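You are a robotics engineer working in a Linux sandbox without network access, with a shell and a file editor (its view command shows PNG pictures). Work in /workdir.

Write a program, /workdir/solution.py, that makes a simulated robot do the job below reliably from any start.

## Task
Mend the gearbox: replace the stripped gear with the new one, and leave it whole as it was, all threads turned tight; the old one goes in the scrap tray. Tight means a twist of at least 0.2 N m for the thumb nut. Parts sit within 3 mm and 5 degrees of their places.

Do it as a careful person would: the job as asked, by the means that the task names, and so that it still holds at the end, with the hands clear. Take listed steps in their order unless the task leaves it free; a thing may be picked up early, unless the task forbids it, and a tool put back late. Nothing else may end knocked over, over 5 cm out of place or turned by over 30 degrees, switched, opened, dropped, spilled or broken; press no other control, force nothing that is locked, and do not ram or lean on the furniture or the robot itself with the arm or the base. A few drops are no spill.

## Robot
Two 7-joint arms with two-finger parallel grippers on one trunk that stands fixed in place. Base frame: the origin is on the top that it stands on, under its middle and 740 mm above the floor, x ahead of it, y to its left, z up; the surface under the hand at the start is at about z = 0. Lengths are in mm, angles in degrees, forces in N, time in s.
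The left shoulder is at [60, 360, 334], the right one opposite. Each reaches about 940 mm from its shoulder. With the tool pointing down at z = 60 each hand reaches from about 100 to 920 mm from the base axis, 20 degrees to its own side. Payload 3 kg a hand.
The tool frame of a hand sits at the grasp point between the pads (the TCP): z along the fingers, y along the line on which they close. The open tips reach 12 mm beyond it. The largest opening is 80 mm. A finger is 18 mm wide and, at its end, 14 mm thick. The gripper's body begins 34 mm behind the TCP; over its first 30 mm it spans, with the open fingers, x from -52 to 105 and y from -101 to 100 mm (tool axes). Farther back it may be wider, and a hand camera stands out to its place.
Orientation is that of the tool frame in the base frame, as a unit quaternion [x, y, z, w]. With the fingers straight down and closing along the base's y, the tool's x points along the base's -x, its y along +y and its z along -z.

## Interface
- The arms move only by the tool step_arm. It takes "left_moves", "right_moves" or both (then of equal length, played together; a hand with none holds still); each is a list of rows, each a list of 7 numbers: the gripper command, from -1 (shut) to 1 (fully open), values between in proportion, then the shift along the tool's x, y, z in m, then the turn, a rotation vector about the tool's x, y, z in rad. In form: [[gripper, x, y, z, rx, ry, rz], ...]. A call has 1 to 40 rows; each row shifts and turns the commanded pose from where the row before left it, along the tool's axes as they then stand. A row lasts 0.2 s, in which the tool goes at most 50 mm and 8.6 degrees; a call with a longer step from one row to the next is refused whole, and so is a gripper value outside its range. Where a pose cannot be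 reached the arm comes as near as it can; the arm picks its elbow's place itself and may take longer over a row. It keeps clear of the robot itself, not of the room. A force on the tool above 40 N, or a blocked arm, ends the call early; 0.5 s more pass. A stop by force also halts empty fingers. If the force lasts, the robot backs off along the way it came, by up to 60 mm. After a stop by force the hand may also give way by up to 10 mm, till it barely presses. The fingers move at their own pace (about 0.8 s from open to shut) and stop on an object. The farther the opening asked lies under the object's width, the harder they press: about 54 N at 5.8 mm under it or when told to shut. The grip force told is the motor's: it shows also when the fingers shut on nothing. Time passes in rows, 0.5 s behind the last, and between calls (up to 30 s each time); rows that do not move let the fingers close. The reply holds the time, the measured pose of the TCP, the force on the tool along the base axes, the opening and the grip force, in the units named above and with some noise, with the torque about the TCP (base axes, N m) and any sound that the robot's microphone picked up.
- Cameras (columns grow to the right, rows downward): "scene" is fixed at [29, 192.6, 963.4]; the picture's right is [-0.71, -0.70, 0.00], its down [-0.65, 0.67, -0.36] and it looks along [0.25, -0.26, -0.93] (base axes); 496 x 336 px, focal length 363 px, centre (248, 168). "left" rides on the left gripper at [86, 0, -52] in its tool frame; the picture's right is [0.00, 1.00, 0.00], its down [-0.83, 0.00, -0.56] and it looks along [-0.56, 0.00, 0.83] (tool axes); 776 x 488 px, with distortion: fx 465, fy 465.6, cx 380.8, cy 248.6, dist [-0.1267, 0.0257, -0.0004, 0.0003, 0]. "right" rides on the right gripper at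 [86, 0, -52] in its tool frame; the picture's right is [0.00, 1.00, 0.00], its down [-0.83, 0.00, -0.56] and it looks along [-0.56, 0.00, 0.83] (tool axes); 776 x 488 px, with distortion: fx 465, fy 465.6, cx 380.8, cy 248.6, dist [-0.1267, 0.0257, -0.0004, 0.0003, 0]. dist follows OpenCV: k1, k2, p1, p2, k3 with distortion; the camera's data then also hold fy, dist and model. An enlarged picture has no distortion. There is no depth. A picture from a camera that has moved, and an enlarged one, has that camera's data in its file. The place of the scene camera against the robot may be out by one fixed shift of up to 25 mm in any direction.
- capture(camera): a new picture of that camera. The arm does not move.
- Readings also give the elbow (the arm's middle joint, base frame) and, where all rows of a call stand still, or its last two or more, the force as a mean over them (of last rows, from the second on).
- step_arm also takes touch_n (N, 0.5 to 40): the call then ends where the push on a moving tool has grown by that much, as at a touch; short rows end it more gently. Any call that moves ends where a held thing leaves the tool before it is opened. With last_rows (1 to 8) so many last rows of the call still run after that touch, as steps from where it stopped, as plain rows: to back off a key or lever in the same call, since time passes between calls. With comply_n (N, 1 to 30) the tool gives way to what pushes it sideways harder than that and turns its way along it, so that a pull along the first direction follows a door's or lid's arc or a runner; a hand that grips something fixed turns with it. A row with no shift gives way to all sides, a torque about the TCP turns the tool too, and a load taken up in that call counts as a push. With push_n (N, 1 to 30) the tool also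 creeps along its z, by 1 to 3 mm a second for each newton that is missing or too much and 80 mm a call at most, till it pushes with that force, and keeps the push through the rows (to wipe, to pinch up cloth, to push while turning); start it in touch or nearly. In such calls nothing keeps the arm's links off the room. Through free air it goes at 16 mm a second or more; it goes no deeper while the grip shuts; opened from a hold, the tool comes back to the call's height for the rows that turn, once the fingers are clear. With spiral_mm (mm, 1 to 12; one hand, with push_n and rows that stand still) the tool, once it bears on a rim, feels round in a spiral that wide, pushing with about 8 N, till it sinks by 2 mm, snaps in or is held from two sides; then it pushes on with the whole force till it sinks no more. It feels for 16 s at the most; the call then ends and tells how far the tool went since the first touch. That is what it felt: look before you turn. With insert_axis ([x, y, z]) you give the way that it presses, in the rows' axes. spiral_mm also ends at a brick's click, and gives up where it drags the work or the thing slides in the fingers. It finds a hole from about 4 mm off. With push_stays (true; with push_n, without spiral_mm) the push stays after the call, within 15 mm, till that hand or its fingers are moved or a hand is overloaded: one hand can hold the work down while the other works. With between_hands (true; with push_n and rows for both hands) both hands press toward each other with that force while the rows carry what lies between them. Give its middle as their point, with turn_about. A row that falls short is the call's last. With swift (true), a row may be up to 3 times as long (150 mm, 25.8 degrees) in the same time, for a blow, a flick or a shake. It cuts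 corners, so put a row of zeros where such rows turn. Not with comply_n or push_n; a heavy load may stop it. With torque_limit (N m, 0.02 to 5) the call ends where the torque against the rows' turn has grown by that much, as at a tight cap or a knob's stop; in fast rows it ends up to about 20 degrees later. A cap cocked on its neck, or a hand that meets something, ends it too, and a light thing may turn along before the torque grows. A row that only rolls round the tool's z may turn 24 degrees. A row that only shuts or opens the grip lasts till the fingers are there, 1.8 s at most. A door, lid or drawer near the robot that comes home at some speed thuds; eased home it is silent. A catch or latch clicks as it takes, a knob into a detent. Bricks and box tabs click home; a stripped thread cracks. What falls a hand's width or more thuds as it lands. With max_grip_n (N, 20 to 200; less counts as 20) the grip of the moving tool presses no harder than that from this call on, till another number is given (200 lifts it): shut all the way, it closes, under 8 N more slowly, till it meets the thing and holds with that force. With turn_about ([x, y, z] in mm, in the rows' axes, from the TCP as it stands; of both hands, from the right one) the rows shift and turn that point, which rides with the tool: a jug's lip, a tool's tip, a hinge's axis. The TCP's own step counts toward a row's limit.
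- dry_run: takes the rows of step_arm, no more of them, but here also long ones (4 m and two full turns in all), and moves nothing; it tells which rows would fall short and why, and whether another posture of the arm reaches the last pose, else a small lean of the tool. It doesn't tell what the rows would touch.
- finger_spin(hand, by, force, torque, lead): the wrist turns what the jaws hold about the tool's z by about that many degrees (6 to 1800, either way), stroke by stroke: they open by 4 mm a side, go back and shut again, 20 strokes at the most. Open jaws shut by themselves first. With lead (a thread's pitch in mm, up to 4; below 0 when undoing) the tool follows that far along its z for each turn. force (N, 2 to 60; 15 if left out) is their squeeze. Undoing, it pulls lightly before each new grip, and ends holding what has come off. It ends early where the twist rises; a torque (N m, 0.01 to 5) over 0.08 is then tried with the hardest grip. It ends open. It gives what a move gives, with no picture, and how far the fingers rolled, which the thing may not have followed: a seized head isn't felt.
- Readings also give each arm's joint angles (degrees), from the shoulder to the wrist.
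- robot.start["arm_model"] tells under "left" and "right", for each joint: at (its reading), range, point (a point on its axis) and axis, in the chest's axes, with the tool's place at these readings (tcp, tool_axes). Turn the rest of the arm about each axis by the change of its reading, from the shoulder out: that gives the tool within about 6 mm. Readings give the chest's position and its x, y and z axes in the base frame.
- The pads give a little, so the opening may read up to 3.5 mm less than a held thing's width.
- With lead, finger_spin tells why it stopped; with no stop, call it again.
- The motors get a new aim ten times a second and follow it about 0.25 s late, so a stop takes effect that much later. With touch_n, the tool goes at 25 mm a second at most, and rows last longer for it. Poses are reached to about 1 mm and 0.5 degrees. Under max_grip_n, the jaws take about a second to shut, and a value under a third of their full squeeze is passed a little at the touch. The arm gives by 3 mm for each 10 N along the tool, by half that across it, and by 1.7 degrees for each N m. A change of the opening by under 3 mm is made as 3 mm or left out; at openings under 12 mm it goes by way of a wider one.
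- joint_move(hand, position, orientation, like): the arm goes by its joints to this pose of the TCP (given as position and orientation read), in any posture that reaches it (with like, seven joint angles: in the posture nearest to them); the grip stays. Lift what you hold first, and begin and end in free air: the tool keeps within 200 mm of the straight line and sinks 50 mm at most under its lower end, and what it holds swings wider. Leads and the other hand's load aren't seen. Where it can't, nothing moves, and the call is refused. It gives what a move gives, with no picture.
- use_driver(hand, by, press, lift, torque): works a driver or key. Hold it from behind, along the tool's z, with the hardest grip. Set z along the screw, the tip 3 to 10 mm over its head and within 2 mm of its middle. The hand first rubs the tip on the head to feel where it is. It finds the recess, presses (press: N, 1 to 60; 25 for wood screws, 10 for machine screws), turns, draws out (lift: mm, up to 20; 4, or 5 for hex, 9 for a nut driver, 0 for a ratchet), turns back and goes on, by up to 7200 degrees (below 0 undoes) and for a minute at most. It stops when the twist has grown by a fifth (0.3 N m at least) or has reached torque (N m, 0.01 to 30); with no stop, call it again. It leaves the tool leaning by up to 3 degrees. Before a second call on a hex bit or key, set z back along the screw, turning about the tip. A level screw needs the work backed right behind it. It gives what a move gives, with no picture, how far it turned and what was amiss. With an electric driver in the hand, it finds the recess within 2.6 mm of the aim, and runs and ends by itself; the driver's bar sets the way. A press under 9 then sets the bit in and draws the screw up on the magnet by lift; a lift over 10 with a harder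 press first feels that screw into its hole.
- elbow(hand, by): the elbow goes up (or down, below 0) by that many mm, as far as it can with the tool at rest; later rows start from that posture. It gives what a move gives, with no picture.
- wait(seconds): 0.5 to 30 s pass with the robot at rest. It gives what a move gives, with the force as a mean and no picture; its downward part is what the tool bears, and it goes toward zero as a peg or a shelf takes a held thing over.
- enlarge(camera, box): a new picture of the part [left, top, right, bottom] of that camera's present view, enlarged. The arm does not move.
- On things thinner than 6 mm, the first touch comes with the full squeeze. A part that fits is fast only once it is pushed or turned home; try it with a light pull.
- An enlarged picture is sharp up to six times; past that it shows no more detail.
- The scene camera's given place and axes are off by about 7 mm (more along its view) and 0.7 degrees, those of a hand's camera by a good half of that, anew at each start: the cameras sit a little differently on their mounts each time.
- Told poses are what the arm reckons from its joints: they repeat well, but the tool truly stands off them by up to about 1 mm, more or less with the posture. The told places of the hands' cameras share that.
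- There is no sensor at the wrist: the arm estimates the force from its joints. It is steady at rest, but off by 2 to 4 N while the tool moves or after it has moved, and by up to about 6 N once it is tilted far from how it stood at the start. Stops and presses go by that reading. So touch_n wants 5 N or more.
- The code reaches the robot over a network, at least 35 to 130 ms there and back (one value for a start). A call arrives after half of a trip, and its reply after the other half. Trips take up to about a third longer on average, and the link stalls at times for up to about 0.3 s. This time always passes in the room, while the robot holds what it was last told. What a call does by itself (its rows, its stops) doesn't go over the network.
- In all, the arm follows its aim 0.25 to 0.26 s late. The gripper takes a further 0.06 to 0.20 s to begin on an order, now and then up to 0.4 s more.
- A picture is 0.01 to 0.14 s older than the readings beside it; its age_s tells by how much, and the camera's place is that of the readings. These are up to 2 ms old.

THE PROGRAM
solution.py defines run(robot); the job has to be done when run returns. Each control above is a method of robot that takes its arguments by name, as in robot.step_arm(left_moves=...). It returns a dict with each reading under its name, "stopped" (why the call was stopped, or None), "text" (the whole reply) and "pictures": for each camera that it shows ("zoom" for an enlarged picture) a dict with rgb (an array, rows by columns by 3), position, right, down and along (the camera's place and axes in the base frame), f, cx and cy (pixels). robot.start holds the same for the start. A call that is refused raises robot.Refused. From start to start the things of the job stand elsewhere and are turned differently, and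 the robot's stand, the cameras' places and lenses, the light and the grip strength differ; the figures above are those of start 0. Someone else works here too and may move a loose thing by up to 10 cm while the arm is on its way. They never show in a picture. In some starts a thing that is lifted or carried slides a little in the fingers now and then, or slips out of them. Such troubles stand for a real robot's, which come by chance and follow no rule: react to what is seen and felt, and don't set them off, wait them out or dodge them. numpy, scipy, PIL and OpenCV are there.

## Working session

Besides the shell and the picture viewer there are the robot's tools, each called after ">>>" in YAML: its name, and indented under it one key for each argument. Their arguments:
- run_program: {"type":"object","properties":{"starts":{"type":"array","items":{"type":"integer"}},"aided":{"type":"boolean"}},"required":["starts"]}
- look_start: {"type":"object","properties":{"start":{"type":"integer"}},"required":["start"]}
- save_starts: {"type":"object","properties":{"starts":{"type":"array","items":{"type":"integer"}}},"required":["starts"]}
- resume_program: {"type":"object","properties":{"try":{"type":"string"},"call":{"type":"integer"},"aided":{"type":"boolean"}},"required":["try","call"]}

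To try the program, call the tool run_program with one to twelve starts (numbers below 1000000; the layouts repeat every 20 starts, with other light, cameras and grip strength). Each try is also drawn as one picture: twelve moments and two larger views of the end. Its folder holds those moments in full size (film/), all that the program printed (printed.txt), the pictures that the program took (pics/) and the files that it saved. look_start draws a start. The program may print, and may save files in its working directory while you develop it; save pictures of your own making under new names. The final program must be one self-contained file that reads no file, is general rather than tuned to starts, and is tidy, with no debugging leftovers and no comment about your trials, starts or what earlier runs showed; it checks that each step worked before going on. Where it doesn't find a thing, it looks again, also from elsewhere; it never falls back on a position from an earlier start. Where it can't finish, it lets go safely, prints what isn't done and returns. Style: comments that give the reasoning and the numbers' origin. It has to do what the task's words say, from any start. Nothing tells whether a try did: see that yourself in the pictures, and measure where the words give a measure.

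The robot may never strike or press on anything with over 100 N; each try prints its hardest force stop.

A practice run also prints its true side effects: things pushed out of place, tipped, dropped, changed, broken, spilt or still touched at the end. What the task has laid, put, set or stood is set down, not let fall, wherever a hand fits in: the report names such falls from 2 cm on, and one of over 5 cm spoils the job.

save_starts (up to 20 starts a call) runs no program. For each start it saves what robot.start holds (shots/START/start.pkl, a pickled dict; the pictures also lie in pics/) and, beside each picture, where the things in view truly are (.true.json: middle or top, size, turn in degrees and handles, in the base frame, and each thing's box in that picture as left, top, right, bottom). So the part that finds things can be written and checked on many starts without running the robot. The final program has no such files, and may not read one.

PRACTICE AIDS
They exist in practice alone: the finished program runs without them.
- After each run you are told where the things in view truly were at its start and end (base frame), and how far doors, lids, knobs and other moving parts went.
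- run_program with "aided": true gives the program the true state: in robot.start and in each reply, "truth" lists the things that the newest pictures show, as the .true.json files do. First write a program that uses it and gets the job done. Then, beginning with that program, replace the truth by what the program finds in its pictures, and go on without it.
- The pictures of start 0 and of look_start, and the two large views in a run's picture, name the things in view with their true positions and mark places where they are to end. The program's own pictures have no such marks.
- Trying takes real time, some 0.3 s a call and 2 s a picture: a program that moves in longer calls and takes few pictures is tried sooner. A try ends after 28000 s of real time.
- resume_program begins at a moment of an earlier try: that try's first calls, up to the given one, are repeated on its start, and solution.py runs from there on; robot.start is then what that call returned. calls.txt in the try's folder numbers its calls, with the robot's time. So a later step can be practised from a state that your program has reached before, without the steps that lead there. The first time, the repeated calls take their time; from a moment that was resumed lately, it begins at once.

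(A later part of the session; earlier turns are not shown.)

View /workdir/dev/v.png

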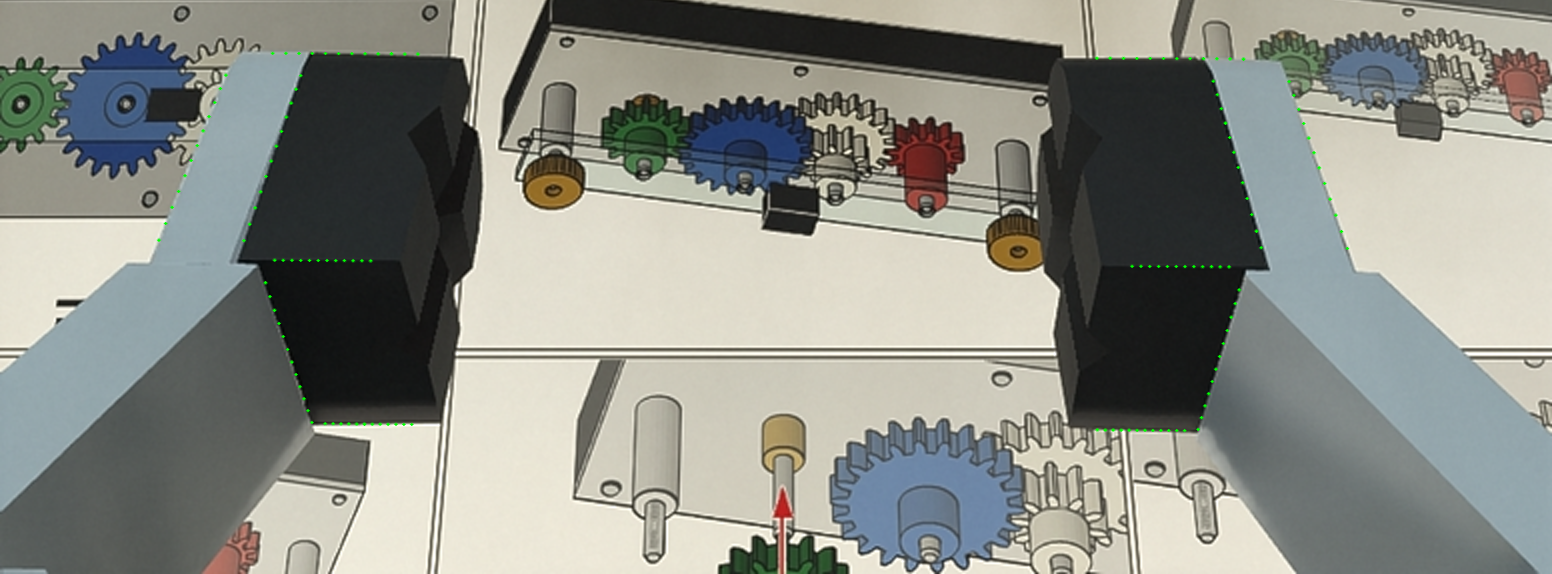

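```bash
cd /workdir && ls -la . dev runs && cat dev/core.py
```

```text
.:
total 40
drwxr-xr-x  7 agent agent 4096 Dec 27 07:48 .
drwxr-xr-x 22 root  root  4096 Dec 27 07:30 ..
drwxr-xr-x  2 agent agent 4096 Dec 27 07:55 dev
drwxr-xr-x  2 agent agent 4096 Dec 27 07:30 pics
drwxr-xr-x 10 agent agent 4096 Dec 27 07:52 runs
drwxr-xr-x 22 agent agent 4096 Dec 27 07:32 shots
-rw-r--r--  1 agent agent 5522 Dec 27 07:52 solution.py
drwxr-xr-x  3 agent agent 4096 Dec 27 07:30 start0

dev:
total 6084
drwxr-xr-x 2 agent agent    4096 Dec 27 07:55 .
drwxr-xr-x 7 agent agent    4096 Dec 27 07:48 ..
-rw-r--r-- 1 agent agent    4597 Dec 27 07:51 build2.py
-rw-r--r-- 1 agent agent    3398 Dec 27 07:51 build_model.py
-rw-r--r-- 1 agent agent   16035 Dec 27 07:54 core.py
-rw-r--r-- 1 agent agent    2386 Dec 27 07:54 he.py
-rw-r--r-- 1 agent agent    4240 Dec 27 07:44 lib0.py
-rw-r--r-- 1 agent agent     669 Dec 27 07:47 m.py
-rw-r--r-- 1 agent agent    5288 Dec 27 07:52 model.pkl
-rw-r--r-- 1 agent agent 3032408 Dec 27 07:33 mont0.png
-rw-r--r-- 1 agent agent 2017736 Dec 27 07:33 mont1.png
-rw-r--r-- 1 agent agent     457 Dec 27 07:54 mount0.pkl
-rw-r--r-- 1 agent agent     692 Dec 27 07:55 t1.py
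-rw-r--r-- 1 agent agent    1126 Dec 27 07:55 t2.py
-rw-r--r-- 1 agent agent    2913 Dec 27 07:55 t3.py
-rw-r--r-- 1 agent agent     866 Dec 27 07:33 tab.py
-rw-r--r-- 1 agent agent 1091628 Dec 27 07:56 v.png

runs:
total 40
drwxr-xr-x 10 agent agent 4096 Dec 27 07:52 .
drwxr-xr-x  7 agent agent 4096 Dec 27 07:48 ..
drwxr-xr-x  3 agent agent 4096 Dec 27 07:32 002_start1
drwxr-xr-x  4 agent agent 4096 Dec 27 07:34 003_start0
drwxr-xr-x  4 agent agent 4096 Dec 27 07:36 004_start0
drwxr-xr-x  4 agent agent 4096 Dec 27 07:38 005_start0
drwxr-xr-x  4 agent agent 4096 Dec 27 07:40 006_start0
drwxr-xr-x  4 agent agent 4096 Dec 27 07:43 007_start0
drwxr-xr-x  4 agent agent 4096 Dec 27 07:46 008_start0
drwxr-xr-x  4 agent agent 4096 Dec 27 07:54 009_start0
import cv2
import numpy as np
from scipy.spatial.transform import Rotation

# ---------------------------------------------------------------- rigid frames (mm, degrees)

def frame(shift=(0, 0, 0), turn=(0, 0, 0)):
    """4x4 frame from a shift and a rotation vector."""
    out = np.eye(4)
    out[:3, :3] = cv2.Rodrigues(np.radians(np.array(turn, float)))[0]
    out[:3, 3] = shift
    return out


def level(x, y, z, yaw):
    return frame((x, y, z), (0, 0, yaw))


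def inverse(f):
    out = np.eye(4)
    out[:3, :3] = f[:3, :3].T
    out[:3, 3] = -f[:3, :3].T @ f[:3, 3]
    return out


def apply(f, points):
    return np.asarray(points, float) @ f[:3, :3].T + f[:3, 3]


def heading(f):
    return np.degrees(np.arctan2(f[1, 0], f[0, 0]))


def tilt(f):
    return np.degrees(np.arccos(np.clip(f[2, 2], -1, 1)))


def wrap(angle, period=360.0):
    return (angle + period / 2) % period - period / 2


def unit(v):
    v = np.asarray(v, float)
    return v / np.maximum(np.linalg.norm(v, axis=-1, keepdims=True), 1e-9)


# ---------------------------------------------------------------- shapes

class Solid:
    """An upright prism with a star-shaped outline. `edges` names the edges worth looking for:
    t(op), b(ottom), v(ertical; of a round solid, its two contour lines). A `flat` one hides nothing."""

    def __init__(self, outline, z0, z1, at=(0, 0), edges='tbv', step=1.5, radius=None, flat=False):
        self.z0, self.z1, self.at, self.radius, self.flat = z0, z1, np.array(at, float), radius, flat
        self.edges, self.step = edges, step
        a = np.array(outline, float)
        self.outline = a + self.at
        d = np.roll(a, -1, 0) - a
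        out = unit(np.c_[d[:, 1], -d[:, 0], np.zeros(len(a))])
        rows = []
        for i in range(len(a)):
            n = max(1, round(np.linalg.norm(d[i]) / step))
            for s in (np.arange(n) + 0.5) / n:
                for key, z, up in (('t', z1, 1), ('b', z0, -1)):
                    if key in edges:
                        rows.append([*(self.outline[i] + s * d[i]), z, *unit(d[i]), 0, *out[i], 0, 0, up])
            if 'v' in edges and radius is None:
                rows += [[*self.outline[i], z, 0, 0, 1, *out[i], *out[i - 1]] for z in self.heights()]
        # A row: point, direction of the edge, and the normals of the two faces that meet there.
        self.rows = np.array(rows, float).reshape(-1, 12)
        dense = (a[:, None] + np.linspace(0, 1, 40)[:, None] * d[:, None]).reshape(-1, 2)
        self.reach = np.interp(np.arange(720) * np.pi / 360 - np.pi, np.arctan2(dense[:, 1], dense[:, 0]),
                               np.hypot(*dense.T), period=2 * np.pi)

    def heights(self):
        n = max(1, round((self.z1 - self.z0) / self.step))
        return self.z0 + (np.arange(n) + 0.5) / n * (self.z1 - self.z0)

    def rows_from(self, eye):
        rows = self.rows
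        rows = rows[np.maximum(((eye - rows[:, :3]) * rows[:, 6:9]).sum(1),
                               ((eye - rows[:, :3]) * rows[:, 9:]).sum(1)) > 0]
        to_eye = eye[:2] - self.at
        if self.radius and 'v' in self.edges and np.hypot(*to_eye) > 1.5 * self.radius:
            for side in (-1, 1):
                a = np.arctan2(to_eye[1], to_eye[0]) + side * np.arccos(self.radius / np.hypot(*to_eye))
                n = np.array([np.cos(a), np.sin(a), 0])
                rows = np.vstack([rows, [[*(self.at + self.radius * n[:2]), z, 0, 0, 1, *n, *n]
                                         for z in self.heights()]])
        return rows

    def hides(self, points, eye):
        """Which points lie behind this solid as seen from the eye."""
        p, d = points[:, :2] - self.at, eye - points
        dz = np.where(np.abs(d[:, 2]) < 1e-6, 1e-6, d[:, 2])
        ta, tb = (self.z0 - points[:, 2]) / dz, (self.z1 - points[:, 2]) / dz
        dd = (d[:, :2] ** 2).sum(1) + 1e-9
        mid = -(p * d[:, :2]).sum(1) / dd
        half = np.sqrt(np.maximum(mid ** 2 - ((p ** 2).sum(1) - self.reach.max() ** 2) / dd, 0))
        lo = np.maximum(np.maximum(np.minimum(ta, tb), mid - half), 0)
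        hi = np.minimum(np.minimum(np.maximum(ta, tb), mid + half), 1)
        hidden = hi > lo + 1e-9
        if self.radius is None and hidden.any():
            k = np.flatnonzero(hidden)
            t = lo[k, None] + (hi - lo)[k, None] * np.linspace(0, 1, 14)
            q = p[k, None] + t[..., None] * d[k, None, :2]
            index = np.rint((np.arctan2(q[..., 1], q[..., 0]) + np.pi) * 360 / np.pi).astype(int) % 720
            hidden[k] = (np.hypot(q[..., 0], q[..., 1]) < self.reach[index]).any(1)
        return hidden


def cylinder(radius, z0, z1, at=(0, 0), edges='tbv', step=1.2, flat=False, n=None):
    n = n or max(14, round(2 * np.pi * radius / step))
    a = np.arange(n) * 2 * np.pi / n
    corner = radius / np.cos(np.pi / n)  # so that the sides' middles lie on the circle
    return Solid(corner * np.c_[np.cos(a), np.sin(a)], z0, z1, at, edges, max(step, 2 * np.pi * radius / n),
                 radius, flat)


def block(length, width, z0, z1, at=(0, 0), edges='tbv', step=2.0, flat=False):
    corners = np.array([[1, -1], [1, 1], [-1, 1], [-1, -1]]) * [length / 2, width / 2]
    return Solid(corners, z0, z1, at, edges, step, None, flat)


# ---------------------------------------------------------------- pictures

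class View:
    """A picture, its lens, and `pose`: the camera's frame (right, down, along) in the base frame."""

    def __init__(self, picture):
        self.rgb = np.ascontiguousarray(picture['rgb'][..., :3])
        self.size = self.rgb.shape[1::-1]
        self.focal = np.array([picture['f'], picture.get('fy', picture['f'])], float)
        self.centre = np.array([picture['cx'], picture['cy']], float)
        self.dist = np.array(picture.get('dist', np.zeros(5)), float)
        self.told = np.eye(4)
        axes = np.array([picture['right'], picture['down'], picture['along']], float).T
        self.told[:3, :3] = Rotation.from_matrix(axes).as_matrix()
        self.told[:3, 3] = picture['position']
        self.pose = self.told
        self.blind = np.zeros(self.rgb.shape[:2], bool)
        self._slopes, self._maps = None, {}

    def lens(self, p):
        """Pixels of points given in the camera's frame."""
        z = np.maximum(p[..., 2], 1.0)
        x, y = np.clip(p[..., 0] / z, -1.6, 1.6), np.clip(p[..., 1] / z, -1.6, 1.6)
        k1, k2, p1, p2, k3 = self.dist
        r = x * x + y * y
        scale = 1 + r * (k1 + r * (k2 + r * k3))
        return np.stack([x * scale + 2 * p1 * x * y + p2 * (r + 2 * x * x),
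                         y * scale + p1 * (r + 2 * y * y) + 2 * p2 * x * y], -1) * self.focal + self.centre

    def pixels(self, points):
        return self.lens(apply(inverse(self.pose), points))

    def on_plane(self, pixels, z):
        """Where the rays through these pixels meet the level plane at height z."""
        matrix = np.array([[self.focal[0], 0, self.centre[0]], [0, self.focal[1], self.centre[1]], [0, 0, 1]])
        xy = cv2.undistortPoints(np.array(pixels, float).reshape(-1, 1, 2), matrix, self.dist).reshape(-1, 2)
        rays = np.c_[xy, np.ones(len(xy))] @ self.pose[:3, :3].T
        return self.pose[:3, 3] + rays * ((z - self.pose[2, 3]) / np.minimum(rays[:, 2], -0.05))[:, None]

    def shows(self, uv, margin=3):
        u, v = np.rint(uv[..., 0]).astype(int), np.rint(uv[..., 1]).astype(int)
        inside = (u >= margin) & (v >= margin) & (u < self.size[0] - margin) & (v < self.size[1] - margin)
        return inside & ~self.blind[np.clip(v, 0, self.size[1] - 1), np.clip(u, 0, self.size[0] - 1)]

    def slopes(self):
        """Colour gradients (x, y) per pixel. The square root evens out edges in shade and in light."""
        if self._slopes is None:
            image = cv2.GaussianBlur(np.sqrt(self.rgb.astype(np.float32) + 6) * 16, (0, 0), 0.8)
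            self._slopes = [cv2.Sobel(image, cv2.CV_32F, 1 - k, k, ksize=3, scale=1 / 8) for k in (0, 1)]
        return self._slopes

    def edge_strength(self, uv, normal):
        """How much of an edge across `normal` there is at uv (N x K x 2)."""
        uv = uv.astype(np.float32)
        gx, gy = (cv2.remap(g, uv[..., 0], uv[..., 1], cv2.INTER_CUBIC) for g in self.slopes())
        nx, ny = normal[:, 0, None, None], normal[:, 1, None, None]
        return np.linalg.norm(gx * nx + gy * ny, axis=-1) - np.linalg.norm(gy * nx - gx * ny, axis=-1)

    def edge_maps(self, slack):
        """For eight directions: near 1 within `slack` px of an edge across that direction. The local
        mean is taken off, or any busy patch (the leaflet, say) would look like everything."""
        if slack not in self._maps:
            gx, gy = self.slopes()
            xx, yy, xy = (gx * gx).sum(-1), (gy * gy).sum(-1), (gx * gy).sum(-1)
            disc = cv2.getStructuringElement(cv2.MORPH_ELLIPSE, (2 * slack + 1,) * 2)
            maps = []
            for a in np.arange(8) * np.pi / 8:
                across = np.maximum(xx * np.cos(a) ** 2 + yy * np.sin(a) ** 2 + xy * np.sin(2 * a), 0)
                g = np.maximum(np.sqrt(across) - 1.5 * np.sqrt(np.maximum(xx + yy - across, 0)) - 0.5, 0)
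                g = cv2.GaussianBlur(cv2.dilate((g / (g + 4)).astype(np.float32), disc), (0, 0), 0.3 + slack / 2)
                maps.append(g - 0.7 * cv2.blur(g, (25 + 6 * slack,) * 2))
            self._maps[slack] = np.array(maps)
        return self._maps[slack]


def likeness(view, rows, frames, slack):
    """Mean edge evidence for the same edge samples at each of many frames (in the camera)."""
    maps, scores = view.edge_maps(slack), []
    frames, rows = np.array(frames, np.float32), rows.astype(np.float32)
    for part in np.array_split(frames, 1 + len(frames) * len(rows) // 150000):
        turn = part[:, :3, :3].transpose(0, 2, 1)
        p = rows[:, :3] @ turn + part[:, None, :3, 3]
        t = rows[:, 3:6] @ turn
        along = t[..., :2] * p[..., 2:] - p[..., :2] * t[..., 2:]
        way = np.rint(np.arctan2(along[..., 0], -along[..., 1]) * 8 / np.pi).astype(int) % 8
        uv = view.lens(p)
        u, v = (np.clip(np.rint(uv[..., k]).astype(int), 0, view.size[k] - 1) for k in (0, 1))
        scores.append((maps[way, v, u] * view.shows(uv)).mean(1))
    return np.concatenate(scores)


def visible_edges(view, placed):
    """For each (solids, frame in the camera) the edge samples that the view shows."""
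    eyes = [inverse(f)[:3, 3] for _, f in placed]
    out = []
    for (solids, f), eye in zip(placed, eyes):
        rows = np.vstack([s.rows_from(eye) for s in solids])
        in_camera = apply(f, rows[:, :3])
        rows = rows[view.shows(view.lens(in_camera)) & (in_camera[:, 2] > 20)]
        lifted = apply(f, rows[:, :3] + 0.3 * (rows[:, 6:9] + np.abs(rows[:, 9:]) * [0, 0, 1]))
        free = np.ones(len(rows), bool)
        for (others, g), other_eye in zip(placed, eyes):
            local = apply(inverse(g), lifted)
            for solid in others:
                if not solid.flat:
                    free &= ~solid.hides(local, other_eye)
        out.append(rows[free])
    return out


def project_edges(view, rows, f):
    uv = view.lens(apply(f, rows[:, :3]))
    along = unit(view.lens(apply(f, rows[:, :3] + 0.1 * rows[:, 3:6])) - uv)
    return uv, np.c_[along[:, 1], -along[:, 0]]


def nearest_edges(view, uv, normal, reach):
    """Offset (px, along the normal) and strength of the likeliest edge within reach of each sample."""
    if not len(uv):
        return np.zeros(0), np.zeros(0)
    steps = np.arange(-np.ceil(reach) - 0.5, np.ceil(reach) + 0.75, 0.5)
    g = view.edge_strength(uv[:, None] + steps[:, None] * normal[:, None], normal)
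    peak = (g[:, 1:-1] >= g[:, :-2]) & (g[:, 1:-1] > g[:, 2:]) & (g[:, 1:-1] > 0)
    worth = np.where(peak, np.sqrt(np.abs(g[:, 1:-1])) * np.exp(-0.7 * (steps[1:-1] / reach) ** 2), 0)
    i, k = np.arange(len(uv)), worth.argmax(1) + 1
    a, b, c = g[i, k - 1], g[i, k], g[i, k + 1]
    offset = steps[k] + 0.25 * np.clip((a - c) / np.minimum(a - 2 * b + c, -1e-6), -1, 1)
    return offset, np.where(worth.max(1) > 0, b, 0)


def fit(sightings, guess, spread, reaches=(5, 3, 2, 1.5), start=None):
    """Move a model until its edges lie on those of the pictures.

    A sighting is (view, layout); layout(x) lists (solids, frame in the camera). x is held to `guess`
    by `spread` (one standard deviation each). Returns x and, for each sighting and body, the number
    of edge samples in view and the share of them that found an edge within 1 px."""
    guess, spread = np.array(guess, float), np.array(spread, float)
    x = guess.copy() if start is None else np.array(start, float)
    for reach in (*reaches, None):
        matches, support = [], []
        for view, layout in sightings:
            placed, found, shares = layout(x), [], []
            for rows, (_, f) in zip(visible_edges(view, placed), placed):
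                uv, normal = project_edges(view, rows, f)
                offset, strength = nearest_edges(view, uv, normal, reach or 1.5)
                found.append((rows[:, :3], uv + offset[:, None] * normal, normal, strength / (strength + 4)))
                shares.append((len(rows), np.mean((np.abs(offset) < 1) & (strength > 1.5)) if len(rows) else 0))
            matches.append(found)
            support.append(shares)
        if reach is None:
            return x, support

        def misses(y):
            return np.concatenate([((view.lens(apply(f, p)) - q) * n).sum(1)
                                   for (view, layout), found in zip(sightings, matches)
                                   for (_, f), (p, q, n, _) in zip(layout(y), found)])

        trust = np.concatenate([w for found in matches for *_, w in found]) ** 2
        miss, step = misses(x), np.zeros(len(x))
        slope = np.array([(misses(x + 0.01 * e) - miss) / 0.01 for e in np.eye(len(x))]).T
        for _ in range(6):
            weight = trust / (1 + ((miss + slope @ step) / (0.35 * reach)) ** 2)
            step = -np.linalg.solve(slope.T @ (slope * weight[:, None]) + np.diag(spread ** -2),
                                    slope.T @ (weight * miss) + (x - guess) / spread ** 2)
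        x = x + step


# ---------------------------------------------------------------- the gearbox's parts
# Sizes were measured in enlarged pictures. The box's frame: origin on the table under its middle,
# x along the row of shafts toward the green gear. A loose part's frame: origin at its underside.

MODULE = 2.5
PLATE_TOP, POST_TOP, STUD_TOP, SHAFT_TOP, HUB_TOP = 27.6, 60.0, 77.0, 64.0, 59.0
STUDS = (-102.0, 102.0)
SHAFT = {'red': -62.5, 'double': -22.5, 'blue': 17.5, 'green': 62.5}
SEAT = {'red': 29.0, 'double': 29.0, 'blue': 39.0, 'green': 39.0}
PITCH = {'red': 360 / 12, 'double': 360 / 10, 'blue': 360 / 22, 'green': 360 / 14}


def wheel(teeth, z0, z1, turn=0.0, missing=()):
    """A spur wheel, first tooth at `turn`; a flank runs straight from root to pitch circle to tip."""
    r = MODULE * teeth / 2
    flank = np.array([(r - 3.1, 1.7), (r, 1.8), (r + 2.25, 0.7)])
    tooth = np.vstack([flank * [1, -1], flank[::-1]])
    outline = [tooth @ level(0, 0, 0, turn + 360 * k / teeth)[:2, :2].T for k in range(teeth)]
    return Solid(np.vstack(outline), z0, z1, edges='tb', step=2.5)


def bore(radius, z, at=(0, 0)):
    return cylinder(radius, z - 0.1, z, at, 't', flat=True)


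GEARS = {
    'red': [wheel(12, 0, 8), cylinder(9, 8, 30)],
    'double': [wheel(20, 0, 8, 9), wheel(10, 8, 19), cylinder(9, 19, 30)],
    'blue': [wheel(22, 0, 8), cylinder(9, 8, 20)],
    'green': [wheel(14, 0, 8), cylinder(9, 8, 20)],
}
NUT = [cylinder(12.5, 5.2, 14), bore(3.3, 14)]
HANDLE = [block(21.7, 11.9, 5, 19, (-2.4, 0), step=1.2)]
BASE = ([block(235.7, 90, 0, PLATE_TOP, edges='t', step=3)]
        + [bore(3.25, 28.3, (u, v)) for u in (-108, 0, 108) for v in (-38, 38)]
        + [cylinder(6.9, PLATE_TOP, POST_TOP, (u, 0), step=1.5) for u in STUDS]
        + [cylinder(2, 60, SHAFT_TOP, (u, 0), 't') for u in SHAFT.values()])
```

```bash
cd /workdir && cat dev/lib0.py && cat dev/he.py && cat dev/t3.py && cat dev/m.py && cat solution.py | tail -60
```

```text
import numpy as np, cv2, pickle, time
from scipy.spatial.transform import Rotation as Rot
np.set_printoptions(suppress=True,precision=2,linewidth=200)
def down(yaw, pitch=0.0, roll=0.0):
    return Rot.from_euler('z',yaw,degrees=True).as_matrix() @ np.diag([-1.,1,-1]) @ Rot.from_euler('yx',[pitch,roll],degrees=True).as_matrix()
class Bot:
    def __init__(s, robot):
        s.r=robot; s.last=robot.start if 'left_position' in robot.start else robot.wait(seconds=0.5); s.g={h:float(np.clip(s.last[h+'_width']/40-1,-1,1)) for h in('left','right')}; s.n=0; s.log=[]
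        s.cmd={h:s.pose(h) for h in('left','right')}
    def pose(s,h):
        return np.array(s.last[h+'_position'],float), Rot.from_quat(s.last[h+'_orientation']).as_matrix()
    def call(s,name,**k):
        r=getattr(s.r,name)(**k)
        if 'left_position' in r or 'right_position' in r: s.last=r
        if 'hand' in k and name!='elbow': s.cmd[k['hand']]=s.pose(k['hand'])
        return r
    def rows(s,h,rows,**k):
        rows=[[float(x) for x in r] for r in rows]
        for i in range(0,len(rows),40):
            r=s.call('step_arm',**{h+'_moves':rows[i:i+40]},**k)
            p,R=s.cmd[h]
            for q in rows[i:i+40]:
                p=p+R@np.array(q[1:4])*1000; R=R@Rot.from_rotvec(q[4:]).as_matrix()
            s.cmd[h]=(p,R)
            if r['stopped'] or 'push_n' in k or 'comply_n' in k or 'out of reach' in r['text']: s.cmd[h]=s.pose(h)
            if r['stopped']: break
        return r
    def move(s,h,p=None,R=None,step=40.,ang=8.,hold=0,d=None,**k):
        p0,R0=s.cmd[h]; p=p0 if p is None else np.array(p,float)
        if d is not None: p=p+np.array(d,float)
        if R is None: R=R0
        rv=Rot.from_matrix(R0.T@R).as_rotvec()
        n=max(1,int(np.ceil(np.linalg.norm(p-p0)/step)),int(np.ceil(np.degrees(np.linalg.norm(rv))/ang)))
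        rows=[]
        for i in range(n):
            Ri=R0@Rot.from_rotvec(rv*i/n).as_matrix()
            rows.append([s.g[h],*(Ri.T@(p-p0)/n/1000),*(rv/n)])
        rows+=[[s.g[h],0,0,0,0,0,0]]*hold
        return s.rows(h,rows,**k)
    def roll(s,h,deg,per=20.,dz=0.,**k):
        n=int(np.ceil(abs(deg)/per))
        return s.rows(h,[[s.g[h],0,0,dz/n/1000,0,0,np.radians(deg/n)]]*n,**k)
    def grip(s,h,w,n=1,**k):
        s.g[h]=float(np.clip(w/40-1,-1,1))
        return s.call('step_arm',**{h+'_moves':[[s.g[h],0,0,0,0,0,0]]*n},**k)
    def shot(s,h,tag,box=None):
        r=s.call('capture',camera=h) if box is None else s.call('enlarge',camera=h,box=box)
        pic=list(r['pictures'].values())[0]
        cv2.imwrite(f'x_{tag}.png',pic['rgb'][:,:,::-1])
        pickle.dump({'pic':pic,'hand':h,'truth':r.get('truth'),'read':{k:v for k,v in s.last.items() if k not in('pictures',)}},open(f'x_{tag}.pkl','wb'))
        return r
    def brief(s,h,tag=''):
        r=s.last; p,R=s.pose(h)
        yaw=np.degrees(np.arctan2(-R[0,1],R[1,1]))
        extra=[l for l in r['text'].split('\n') if not any(l.startswith(x) for x in('time_s','left_','right_','chest','left joints','right joints'))]
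        print(f"{tag} t={r['time_s']} p={p} e={p-s.cmd[h][0]} yaw={yaw:.1f} z={np.degrees(R[:2,2])} F={r[h+'_ft_force']} T={r[h+'_wrist_torque'][2]} w={r[h+'_width']} g={r[h+'_grasp_force']} j={np.round(r[h+'_joint angles']).astype(int)}",*extra)
def truth(r,name):
    return [(t['centre'],t['yaw'],t['tilt']) for t in r['truth'] if t['name']==name]
def sync(b,h): b.cmd[h]=b.pose(h)
def go(b,h,p,R=None,**k):
    pm,Rm=b.pose(h); pc,Rc=b.cmd[h]
    if np.linalg.norm(pm-pc)>1.8: b.cmd[h]=(pm,Rc)
    return b.move(h,p,R,**k)
def unscrew(b,h,p,yaw,n=16):
    go(b,h,[p[0],p[1],150],down(yaw)); b.grip(h,36); b.roll(h,120)
    go(b,h,[p[0],p[1],95],step=20); go(b,h,[p[0],p[1],80],step=8)
    for i in range(n):
        b.grip(h,20,max_grip_n=25); b.roll(h,-150,per=22,dz=-150/360)
        if i==n-1: break
        b.grip(h,34); sync(b,h); 
        b.roll(h,150,per=24,dz=b.pose(h)[0][2]-(80+(i+1)*150/360))
    b.brief(h,'unscrewed')
def put(b,h,xy,z,w,yaw=None,hi=130):
    p=b.pose(h)[0]; go(b,h,[p[0],p[1],hi],step=15)
    go(b,h,[*xy,hi],None if yaw is None else down(yaw)); go(b,h,[*xy,z+6],step=25)
    go(b,h,[*xy,z-5],step=2,touch_n=6); b.brief(h,'put'); b.grip(h,w); go(b,h,[*xy,hi])
from core import *
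import pickle,itertools
from scipy.optimize import least_squares
np.set_printoptions(suppress=True,precision=2,linewidth=200)
def load(f):
    d=pickle.load(open(f,'rb')); v=View(d['pic']); v.d=d; return v
def draw(v,placed,scale=1,col=(0,255,0)):
    im=cv2.resize(v.rgb[:,:,::-1].copy(),None,fx=scale,fy=scale,interpolation=cv2.INTER_CUBIC)
    for (s,f),rows in zip(placed,visible_edges(v,placed)):
        uv,n=project_edges(v,rows,f)
        for p in (uv+.5)*scale-.5: cv2.circle(im,tuple(np.rint(p*8).astype(int)),8,col,-1,cv2.LINE_AA,3)
    return im
def tool(v):
    h=v.d['hand']; r=v.d['read']; T=np.eye(4); T[:3,:3]=Rotation.from_quat(r[h+'_orientation']).as_matrix(); T[:3,3]=r[h+'_position']; return T
def x6(f): return np.r_[f[:3,3],np.degrees(cv2.Rodrigues(f[:3,:3])[0].ravel())]
PH0=dict(red=0,double=0,blue=180/22,green=0)
def whole(G): return [(BASE,G)]+[(GEARS[k],G@level(SHAFT[k],0,SEAT[k],PH0[k])) for k in GEARS]+[(NUT,G@level(u,0,65,0)) for u in STUDS]+[(HANDLE,G@level(0,0,60,0))]
if __name__=='__main__':
  out={}
  for h in('right','left'):
    V=[load(f'/workdir/runs/009_start0/x_{h}{i}.pkl') for i in range(9)]; G=[]
    M=[x6(inverse(tool(v))@v.told) for v in V]; print('told mount',np.mean(M,0),np.std(M,0)); M0=frame(np.mean(M,0)[:3],np.mean(M,0)[3:])
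    for v in V:
        v.blind[355:]=True
        G0=inverse(v.pose)@level(291,16,0,-96.6); pl=whole(G0)
        rows=np.vstack([(r.reshape(-1,4,3)@(inverse(G0)@f)[:3,:3].T+np.r_[[(inverse(G0)@f)[:3,3]],np.zeros((3,3))]).reshape(-1,12) for r,(s,f) in zip(visible_edges(v,pl),pl)])[::4]
        c=list(itertools.product(np.arange(-9,9,.7),np.arange(-9,9,.7),np.arange(-6,6.1,3)))
        t=c[likeness(v,rows,[frame(t)@G0 for t in c],2).argmax()]; G1=frame(t)@G0
        x,s=fit([(v,lambda x:whole(G1@frame(x[:3],x[3:])))],np.zeros(6),[9]*6,(5,3,3,2,2,1.5))
        G.append(G1@frame(x[:3],x[3:])); v.s=s
    def res(p):
        X=frame(p[:3],p[3:6]); W=frame((p[6],p[7],p[8]),(p[10],p[11],0))@level(0,0,0,p[9])
        return np.array([x6(inverse(W)@v.told@X@g)*[1,1,1,2,2,2] for v,g in zip(V,G)])
    r=least_squares(lambda p:res(p).ravel(),np.r_[np.zeros(6),291,16,0,-97,0,0]); print(h,r.x); print(np.c_[res(r.x)/[1,1,1,2,2,2],[v.s[0][0][1] for v in V],[v.s[0][3][1] for v in V]])
    out[h]=M0@frame(r.x[:3],r.x[3:6]); print(x6(out[h]))
  pickle.dump(out,open('mount0.pkl','wb'))
from he import *
M=pickle.load(open('mount0.pkl','rb'))
class Lines:
    flat=True
    def __init__(s,segs,n=12):
        rows=[]
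        for a,b in segs:
            a,b=np.array(a,float),np.array(b,float)
            rows+=[[*(a+t*(b-a)),*unit(b-a),0,0,0,0,0,0] for t in (np.arange(n)+.5)/n]
        s.rows=np.array(rows)
    def rows_from(s,eye): return s.rows
v=load('/workdir/runs/009_start0/x_rightfz40.pkl')
for k,q,x in [('Atip',(310,454),9),('Atop',(238,661),9),('Df',(259,661),9),('Db',(314,823),-9),('Ein',(440,822),-9),('Ftip',(230,453),9),('Ftop',(151,662),9),('step',(127,664),9),('so',(0,766),9),('si',(0,930),9),('sb',(168,973),-9)]:
    d=M['right'][:3,:3]@np.r_[((np.array(q)+.5)/2-.5-v.centre)/v.focal,1]; c=M['right'][:3,3]; print(k,c+d*(x-c[0])/d[0]+[0,19.95,0])
N=dict(xf=9.,xb=-9.,ya=9.3,zt=8.8,zc=-6.3,yd=8.2,yf=14.,dA=0.,dD=0.,xt=9.,dF=0.,xd=9.)
def segs(p,w):
    out=[]
    for s in(-1,1):
        y=lambda a:s*(w/2+a)
        out+=[((p['xf'],y(p['ya']+p['dA']),p['zc']+14),(p['xf'],y(p['ya']),p['zc']+.7)),
              ((p['xt'],y(2),p['zt']),(p['xt'],y(12.5),p['zt'])),
              ((p['xf'],y(1.5),p['zc']),(p['xf'],y(7.5),p['zc'])),
              ((p['xd']-1,y(p['yd']),p['zc']),(p['xd']-17,y(p['yd']+p['dD']),p['zc'])),
              ((p['xb'],y(1.5),p['zc']),(p['xb'],y(7.5),p['zc'])),
              ((p['xf'],y(p['yf']+p['dF']),p['zc']+14),(p['xf'],y(p['yf']),p['zc']+.7))]
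    return out
V=[load(f'/workdir/runs/009_start0/x_{h}{k}.pkl') for h in('right','left') for k in('fz80','fz40','fz15','f80','f40','f15')]
free=[k for k in N if k not in('xt','xd')]
p=dict(N); dm={h:np.zeros(6) for h in M}
for reach in(8,6,4,3,2,2):
    D=[]
    for v in V:
        h=v.d['hand']; w=v.d['read'][h+'_width']; C=inverse(M[h]@frame(dm[h][:3],dm[h][3:])); rows=Lines(segs(p,w)).rows
        uv,n=project_edges(v,rows,C); o,g=nearest_edges(v,uv,n,reach*v.focal[0]/465); D.append((uv+o[:,None]*n,n,g/(g+4)*v.shows(uv)))
    def res(x):
        q=dict(p); q.update(zip(free,x)); d={'right':x[-12:-6],'left':x[-6:]}; r=[]
        for v,(t,n,wt) in zip(V,D):
            h=v.d['hand']; C=inverse(M[h]@frame(d[h][:3],d[h][3:]))
            r.append(((v.lens(apply(C,Lines(segs(q,v.d['read'][h+'_width'])).rows[:,:3]))-t)*n).sum(1)*wt)
        return np.r_[np.concatenate(r),x[-12:]*np.tile([3,3,3,10,10,10],2)]
    r=least_squares(res,np.r_[[p[k] for k in free],dm['right'],dm['left']],loss='soft_l1',f_scale=.4)
    p.update(zip(free,r.x)); dm={'right':r.x[-12:-6],'left':r.x[-6:]}
print({k:round(float(a),2) for k,a in p.items()},dm,np.median(np.abs(r.fun)))
print(np.abs(r.fun[:-12]).reshape(12,2,6,12).mean((0,1,3)), r.fun[:-12].reshape(12,2,6,12).mean((3)).reshape(12,-1))
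ims=[draw(V[i],[([Lines(segs(p,V[i].d['read'][V[i].d['hand']+'_width']))],inverse(M[V[i].d['hand']]@frame(dm[V[i].d['hand']][:3],dm[V[i].d['hand']][3:])))],2)[400:] for i in(1,)]
cv2.imwrite('v.png',np.vstack(ims))
import sys,cv2,numpy as np
d=sys.argv[1]; n=sys.argv[2].split(','); cols=int(sys.argv[3]) if len(sys.argv)>3 else 2; w=int(sys.argv[4]) if len(sys.argv)>4 else 776
h=int(w*488/776)
ims=[]
for k in n:
    im=cv2.imread(f'{d}/x_{k}.png') 
    if im is None: im=cv2.imread(f'{d}/{k}.png')
    s=min(w/im.shape[1],h/im.shape[0]); im=cv2.resize(im,None,fx=s,fy=s,interpolation=cv2.INTER_AREA)
    c=np.zeros((h,w,3),'uint8'); c[:im.shape[0],:im.shape[1]]=im[:h,:w]
    cv2.putText(c,k,(5,20),0,0.6,(0,255,255),2); ims.append(c)
while len(ims)%cols: ims.append(ims[0]*0)
cv2.imwrite('/workdir/dev/v.png',np.vstack([np.hstack(ims[i:i+cols]) for i in range(0,len(ims),cols)]))
        return s.rows(h,[[s.g[h],0,0,dz/n/1000,0,0,np.radians(deg/n)]]*n,**k)
    def grip(s,h,w,n=1,**k):
        s.g[h]=float(np.clip(w/40-1,-1,1))
        return s.call('step_arm',**{h+'_moves':[[s.g[h],0,0,0,0,0,0]]*n},**k)
    def shot(s,h,tag,box=None):
        r=s.call('capture',camera=h) if box is None else s.call('enlarge',camera=h,box=box)
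        pic=list(r['pictures'].values())[0]
        cv2.imwrite(f'x_{tag}.png',pic['rgb'][:,:,::-1])
        pickle.dump({'pic':pic,'hand':h,'truth':r.get('truth'),'read':{k:v for k,v in s.last.items() if k not in('pictures',)}},open(f'x_{tag}.pkl','wb'))
        return r
    def brief(s,h,tag=''):
        r=s.last; p,R=s.pose(h)
        yaw=np.degrees(np.arctan2(-R[0,1],R[1,1]))
        extra=[l for l in r['text'].split('\n') if not any(l.startswith(x) for x in('time_s','left_','right_','chest','left joints','right joints'))]
        print(f"{tag} t={r['time_s']} p={p} e={p-s.cmd[h][0]} yaw={yaw:.1f} z={np.degrees(R[:2,2])} F={r[h+'_ft_force']} T={r[h+'_wrist_torque'][2]} w={r[h+'_width']} g={r[h+'_grasp_force']} j={np.round(r[h+'_joint angles']).astype(int)}",*extra)
def truth(r,name):
    return [(t['centre'],t['yaw'],t['tilt']) for t in r['truth'] if t['name']==name]
def sync(b,h): b.cmd[h]=b.pose(h)
def go(b,h,p,R=None,**k):
    pm,Rm=b.pose(h); pc,Rc=b.cmd[h]
    if np.linalg.norm(pm-pc)>1.8: b.cmd[h]=(pm,Rc)
    return b.move(h,p,R,**k)
def unscrew(b,h,p,yaw,n=16):
    go(b,h,[p[0],p[1],150],down(yaw)); b.grip(h,36); b.roll(h,120)
    go(b,h,[p[0],p[1],95],step=20); go(b,h,[p[0],p[1],80],step=8)
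    for i in range(n):
        b.grip(h,20,max_grip_n=25); b.roll(h,-150,per=22,dz=-150/360)
        if i==n-1: break
        b.grip(h,34); sync(b,h); 
        b.roll(h,150,per=24,dz=b.pose(h)[0][2]-(80+(i+1)*150/360))
    b.brief(h,'unscrewed')
def put(b,h,xy,z,w,yaw=None,hi=130):
    p=b.pose(h)[0]; go(b,h,[p[0],p[1],hi],step=15)
    go(b,h,[*xy,hi],None if yaw is None else down(yaw)); go(b,h,[*xy,z+6],step=25)
    go(b,h,[*xy,z-5],step=2,touch_n=6); b.brief(h,'put'); b.grip(h,w); go(b,h,[*xy,hi])
def run(robot):
    b=Bot(robot)
    for h,sg in (('right',1),('left',-1)):
        o='left' if h=='right' else 'right'
        go(b,o,[420,sg*400,400],down(0))
        go(b,h,[330,-sg*50,300],down(0))
        for i,(y,pi,ro) in enumerate([(-40,0,0),(20,0,0),(80,0,0),(140,0,0),(200,0,0),(0,30,0),(0,-20,0),(0,0,25),(0,0,-25)]):
            if i==5: go(b,h,[291,16,150],down(sg*100))
            R=down(sg*y,pi,ro); p=np.array([291,16,50])-100*R[:,2]
            go(b,h,p,R,hold=4); b.call('wait',seconds=1); b.shot(h,f'{h}{i}')
        go(b,h,[291,16,200],down(0))
        for w in (80,40,15):
            b.grip(h,w); b.call('wait',seconds=1); b.shot(h,f'{h}f{w}'); b.shot(h,f'{h}fz{w}',[380-w*2.4-130,300,380+w*2.4+130,488])
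        b.grip(h,80)
        go(b,h,[330,-sg*50,300],down(0))
    go(b,'left',[420,400,400],down(0))
    h='right'
    go(b,h,[330,-100,300],down(30))
    p=[279,-85]
    go(b,h,[p[0],p[1],150],down(60)); b.grip(h,36); b.roll(h,75)
    go(b,h,[p[0],p[1],95],step=20); go(b,h,[p[0],p[1],80],step=8)
    for i in range(6):
        b.grip(h,20,max_grip_n=25); b.brief(h,'grip'); b.roll(h,-150,per=22,dz=-150/360); b.brief(h,'turn')
        b.grip(h,34); sync(b,h); b.roll(h,150,per=24); go(b,h,[*p,80+i*.4])
    print(truth(b.shot(h,'end'),'gearbox base'))
```

```bash
cd /workdir && python dev/m.py runs/008_start0 cov0,open0,blue0,old0,bare0,nut_hand 2 776; ls runs/008_start0 | head -80; cat shots/0/pics/*scene.true.json | head -150
```

```text
calls.txt
film
film.png
pics
printed.txt
solution.py
x_bare0.pkl
x_bare0.png
x_bare0z.pkl
x_bare0z.png
x_bare0z2.pkl
x_bare0z2.png
x_bare1.pkl
x_bare1.png
x_blue0.pkl
x_blue0.png
x_blue1.pkl
x_blue1.png
x_blue2.pkl
x_blue2.png
x_blue3.pkl
x_blue3.png
x_cov0.pkl
x_cov0.png
x_cov0z.pkl
x_cov0z.png
x_cov1.pkl
x_cov1.png
x_cov2.pkl
x_cov2.png
x_cov3.pkl
x_cov3.png
x_cov4.pkl
x_cov4.png
x_cov5.pkl
x_cov5.png
x_nut_hand.pkl
x_nut_hand.png
x_nut_hand2.pkl
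x_nut_hand2.png
x_nut_table.pkl
x_nut_table.png
x_nut_table2.pkl
x_nut_table2.png
x_old0.pkl
x_old0.png
x_old1.pkl
x_old1.png
x_old2.pkl
x_old2.png
x_old3.pkl
x_old3.png
x_open0.pkl
x_open0.png
x_open0z.pkl
x_open0z.png
x_open0z2.pkl
x_open0z2.png
x_open1.pkl
x_open1.png
x_open2.pkl
x_open2.png
x_open3.pkl
x_open3.png
{"time_s": 0.0, "things": [{"name": "gearbox base", "centre": [291.0, 16.0, 39.0], "size": [236.0, 90.0, 77.0], "yaw": -97.0, "tilt": 0, "foot_top_z": [0.0, 77.0], "box": [181, 151, 270, 229]}, {"name": "red gear", "centre": [298.0, 79.0, 44.0], "size": [34.0, 34.0, 30.0], "yaw": -97.0, "tilt": 0, "foot_top_z": [29.0, 59.0], "box": [200, 195, 213, 208]}, {"name": "new gear", "centre": [248.0, -216.0, 24.0], "size": [54.0, 54.0, 30.0], "yaw": 51.0, "tilt": 0, "foot_top_z": [9.0, 39.0], "box": [285, 135, 304, 154]}, {"name": "blue gear", "centre": [289.0, -1.0, 49.0], "size": [59.0, 59.0, 20.0], "yaw": -97.0, "tilt": 0, "foot_top_z": [39.0, 59.0], "box": [220, 171, 242, 193]}, {"name": "green gear", "centre": [284.0, -45.0, 49.0], "size": [39.0, 39.0, 20.0], "yaw": -97.0, "tilt": 0, "foot_top_z": [39.0, 59.0], "box": [236, 165, 251, 180]}, {"name": "clear cover", "centre": [291.0, 16.0, 70.0], "size": [232.0, 30.0, 19.0], "yaw": -97.0, "tilt": 0, "foot_top_z": [60.0, 79.0], "box": [187, 160, 263, 216]}, {"name": "thumb nut", "centre": [303.0, 118.0, 72.0], "size": [25.0, 24.0, 14.0], "yaw": -97.0, "tilt": 0, "foot_top_z": [65.0, 79.0], "box": [187, 201, 198, 212]}, {"name": "thumb nut", "centre": [279.0, -85.0, 72.0], "size": [25.0, 24.0, 14.0], "yaw": -97.0, "tilt": 0, "foot_top_z": [65.0, 79.0], "box": [250, 154, 260, 164]}, {"name": "stripped gear", "centre": [297.0, 39.0, 44.0], "size": [54.0, 48.0, 30.0], "yaw": -97.0, "tilt": 0, "foot_top_z": [29.0, 59.0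], "box": [209, 183, 229, 203]}, {"name": "scrap", "top": [287.0, 300.0, 4.0], "size": [124.0, 124.0], "yaw": -101.0}, {"name": "gearbox leaflet", "centre": [543.0, 17.0, 133.0], "size": [420.0, 193.0, 265.0], "yaw": -89.0, "tilt": 0, "foot_top_z": [0.0, 265.0], "box": [52, 23, 240, 205]}, {"name": "scrap tray", "centre": [287.0, 300.0, 14.0], "size": [130.0, 130.0, 28.0], "yaw": -101.0, "tilt": 0, "foot_top_z": [0.0, 28.0], "box": [112, 232, 182, 303]}, {"name": "gear board", "centre": [285.0, -222.0, 12.0], "size": [100.0, 110.0, 24.0], "yaw": -55.0, "tilt": 0, "foot_top_z": [0.0, 24.0], "box": [265, 118, 307, 155]}]}
```

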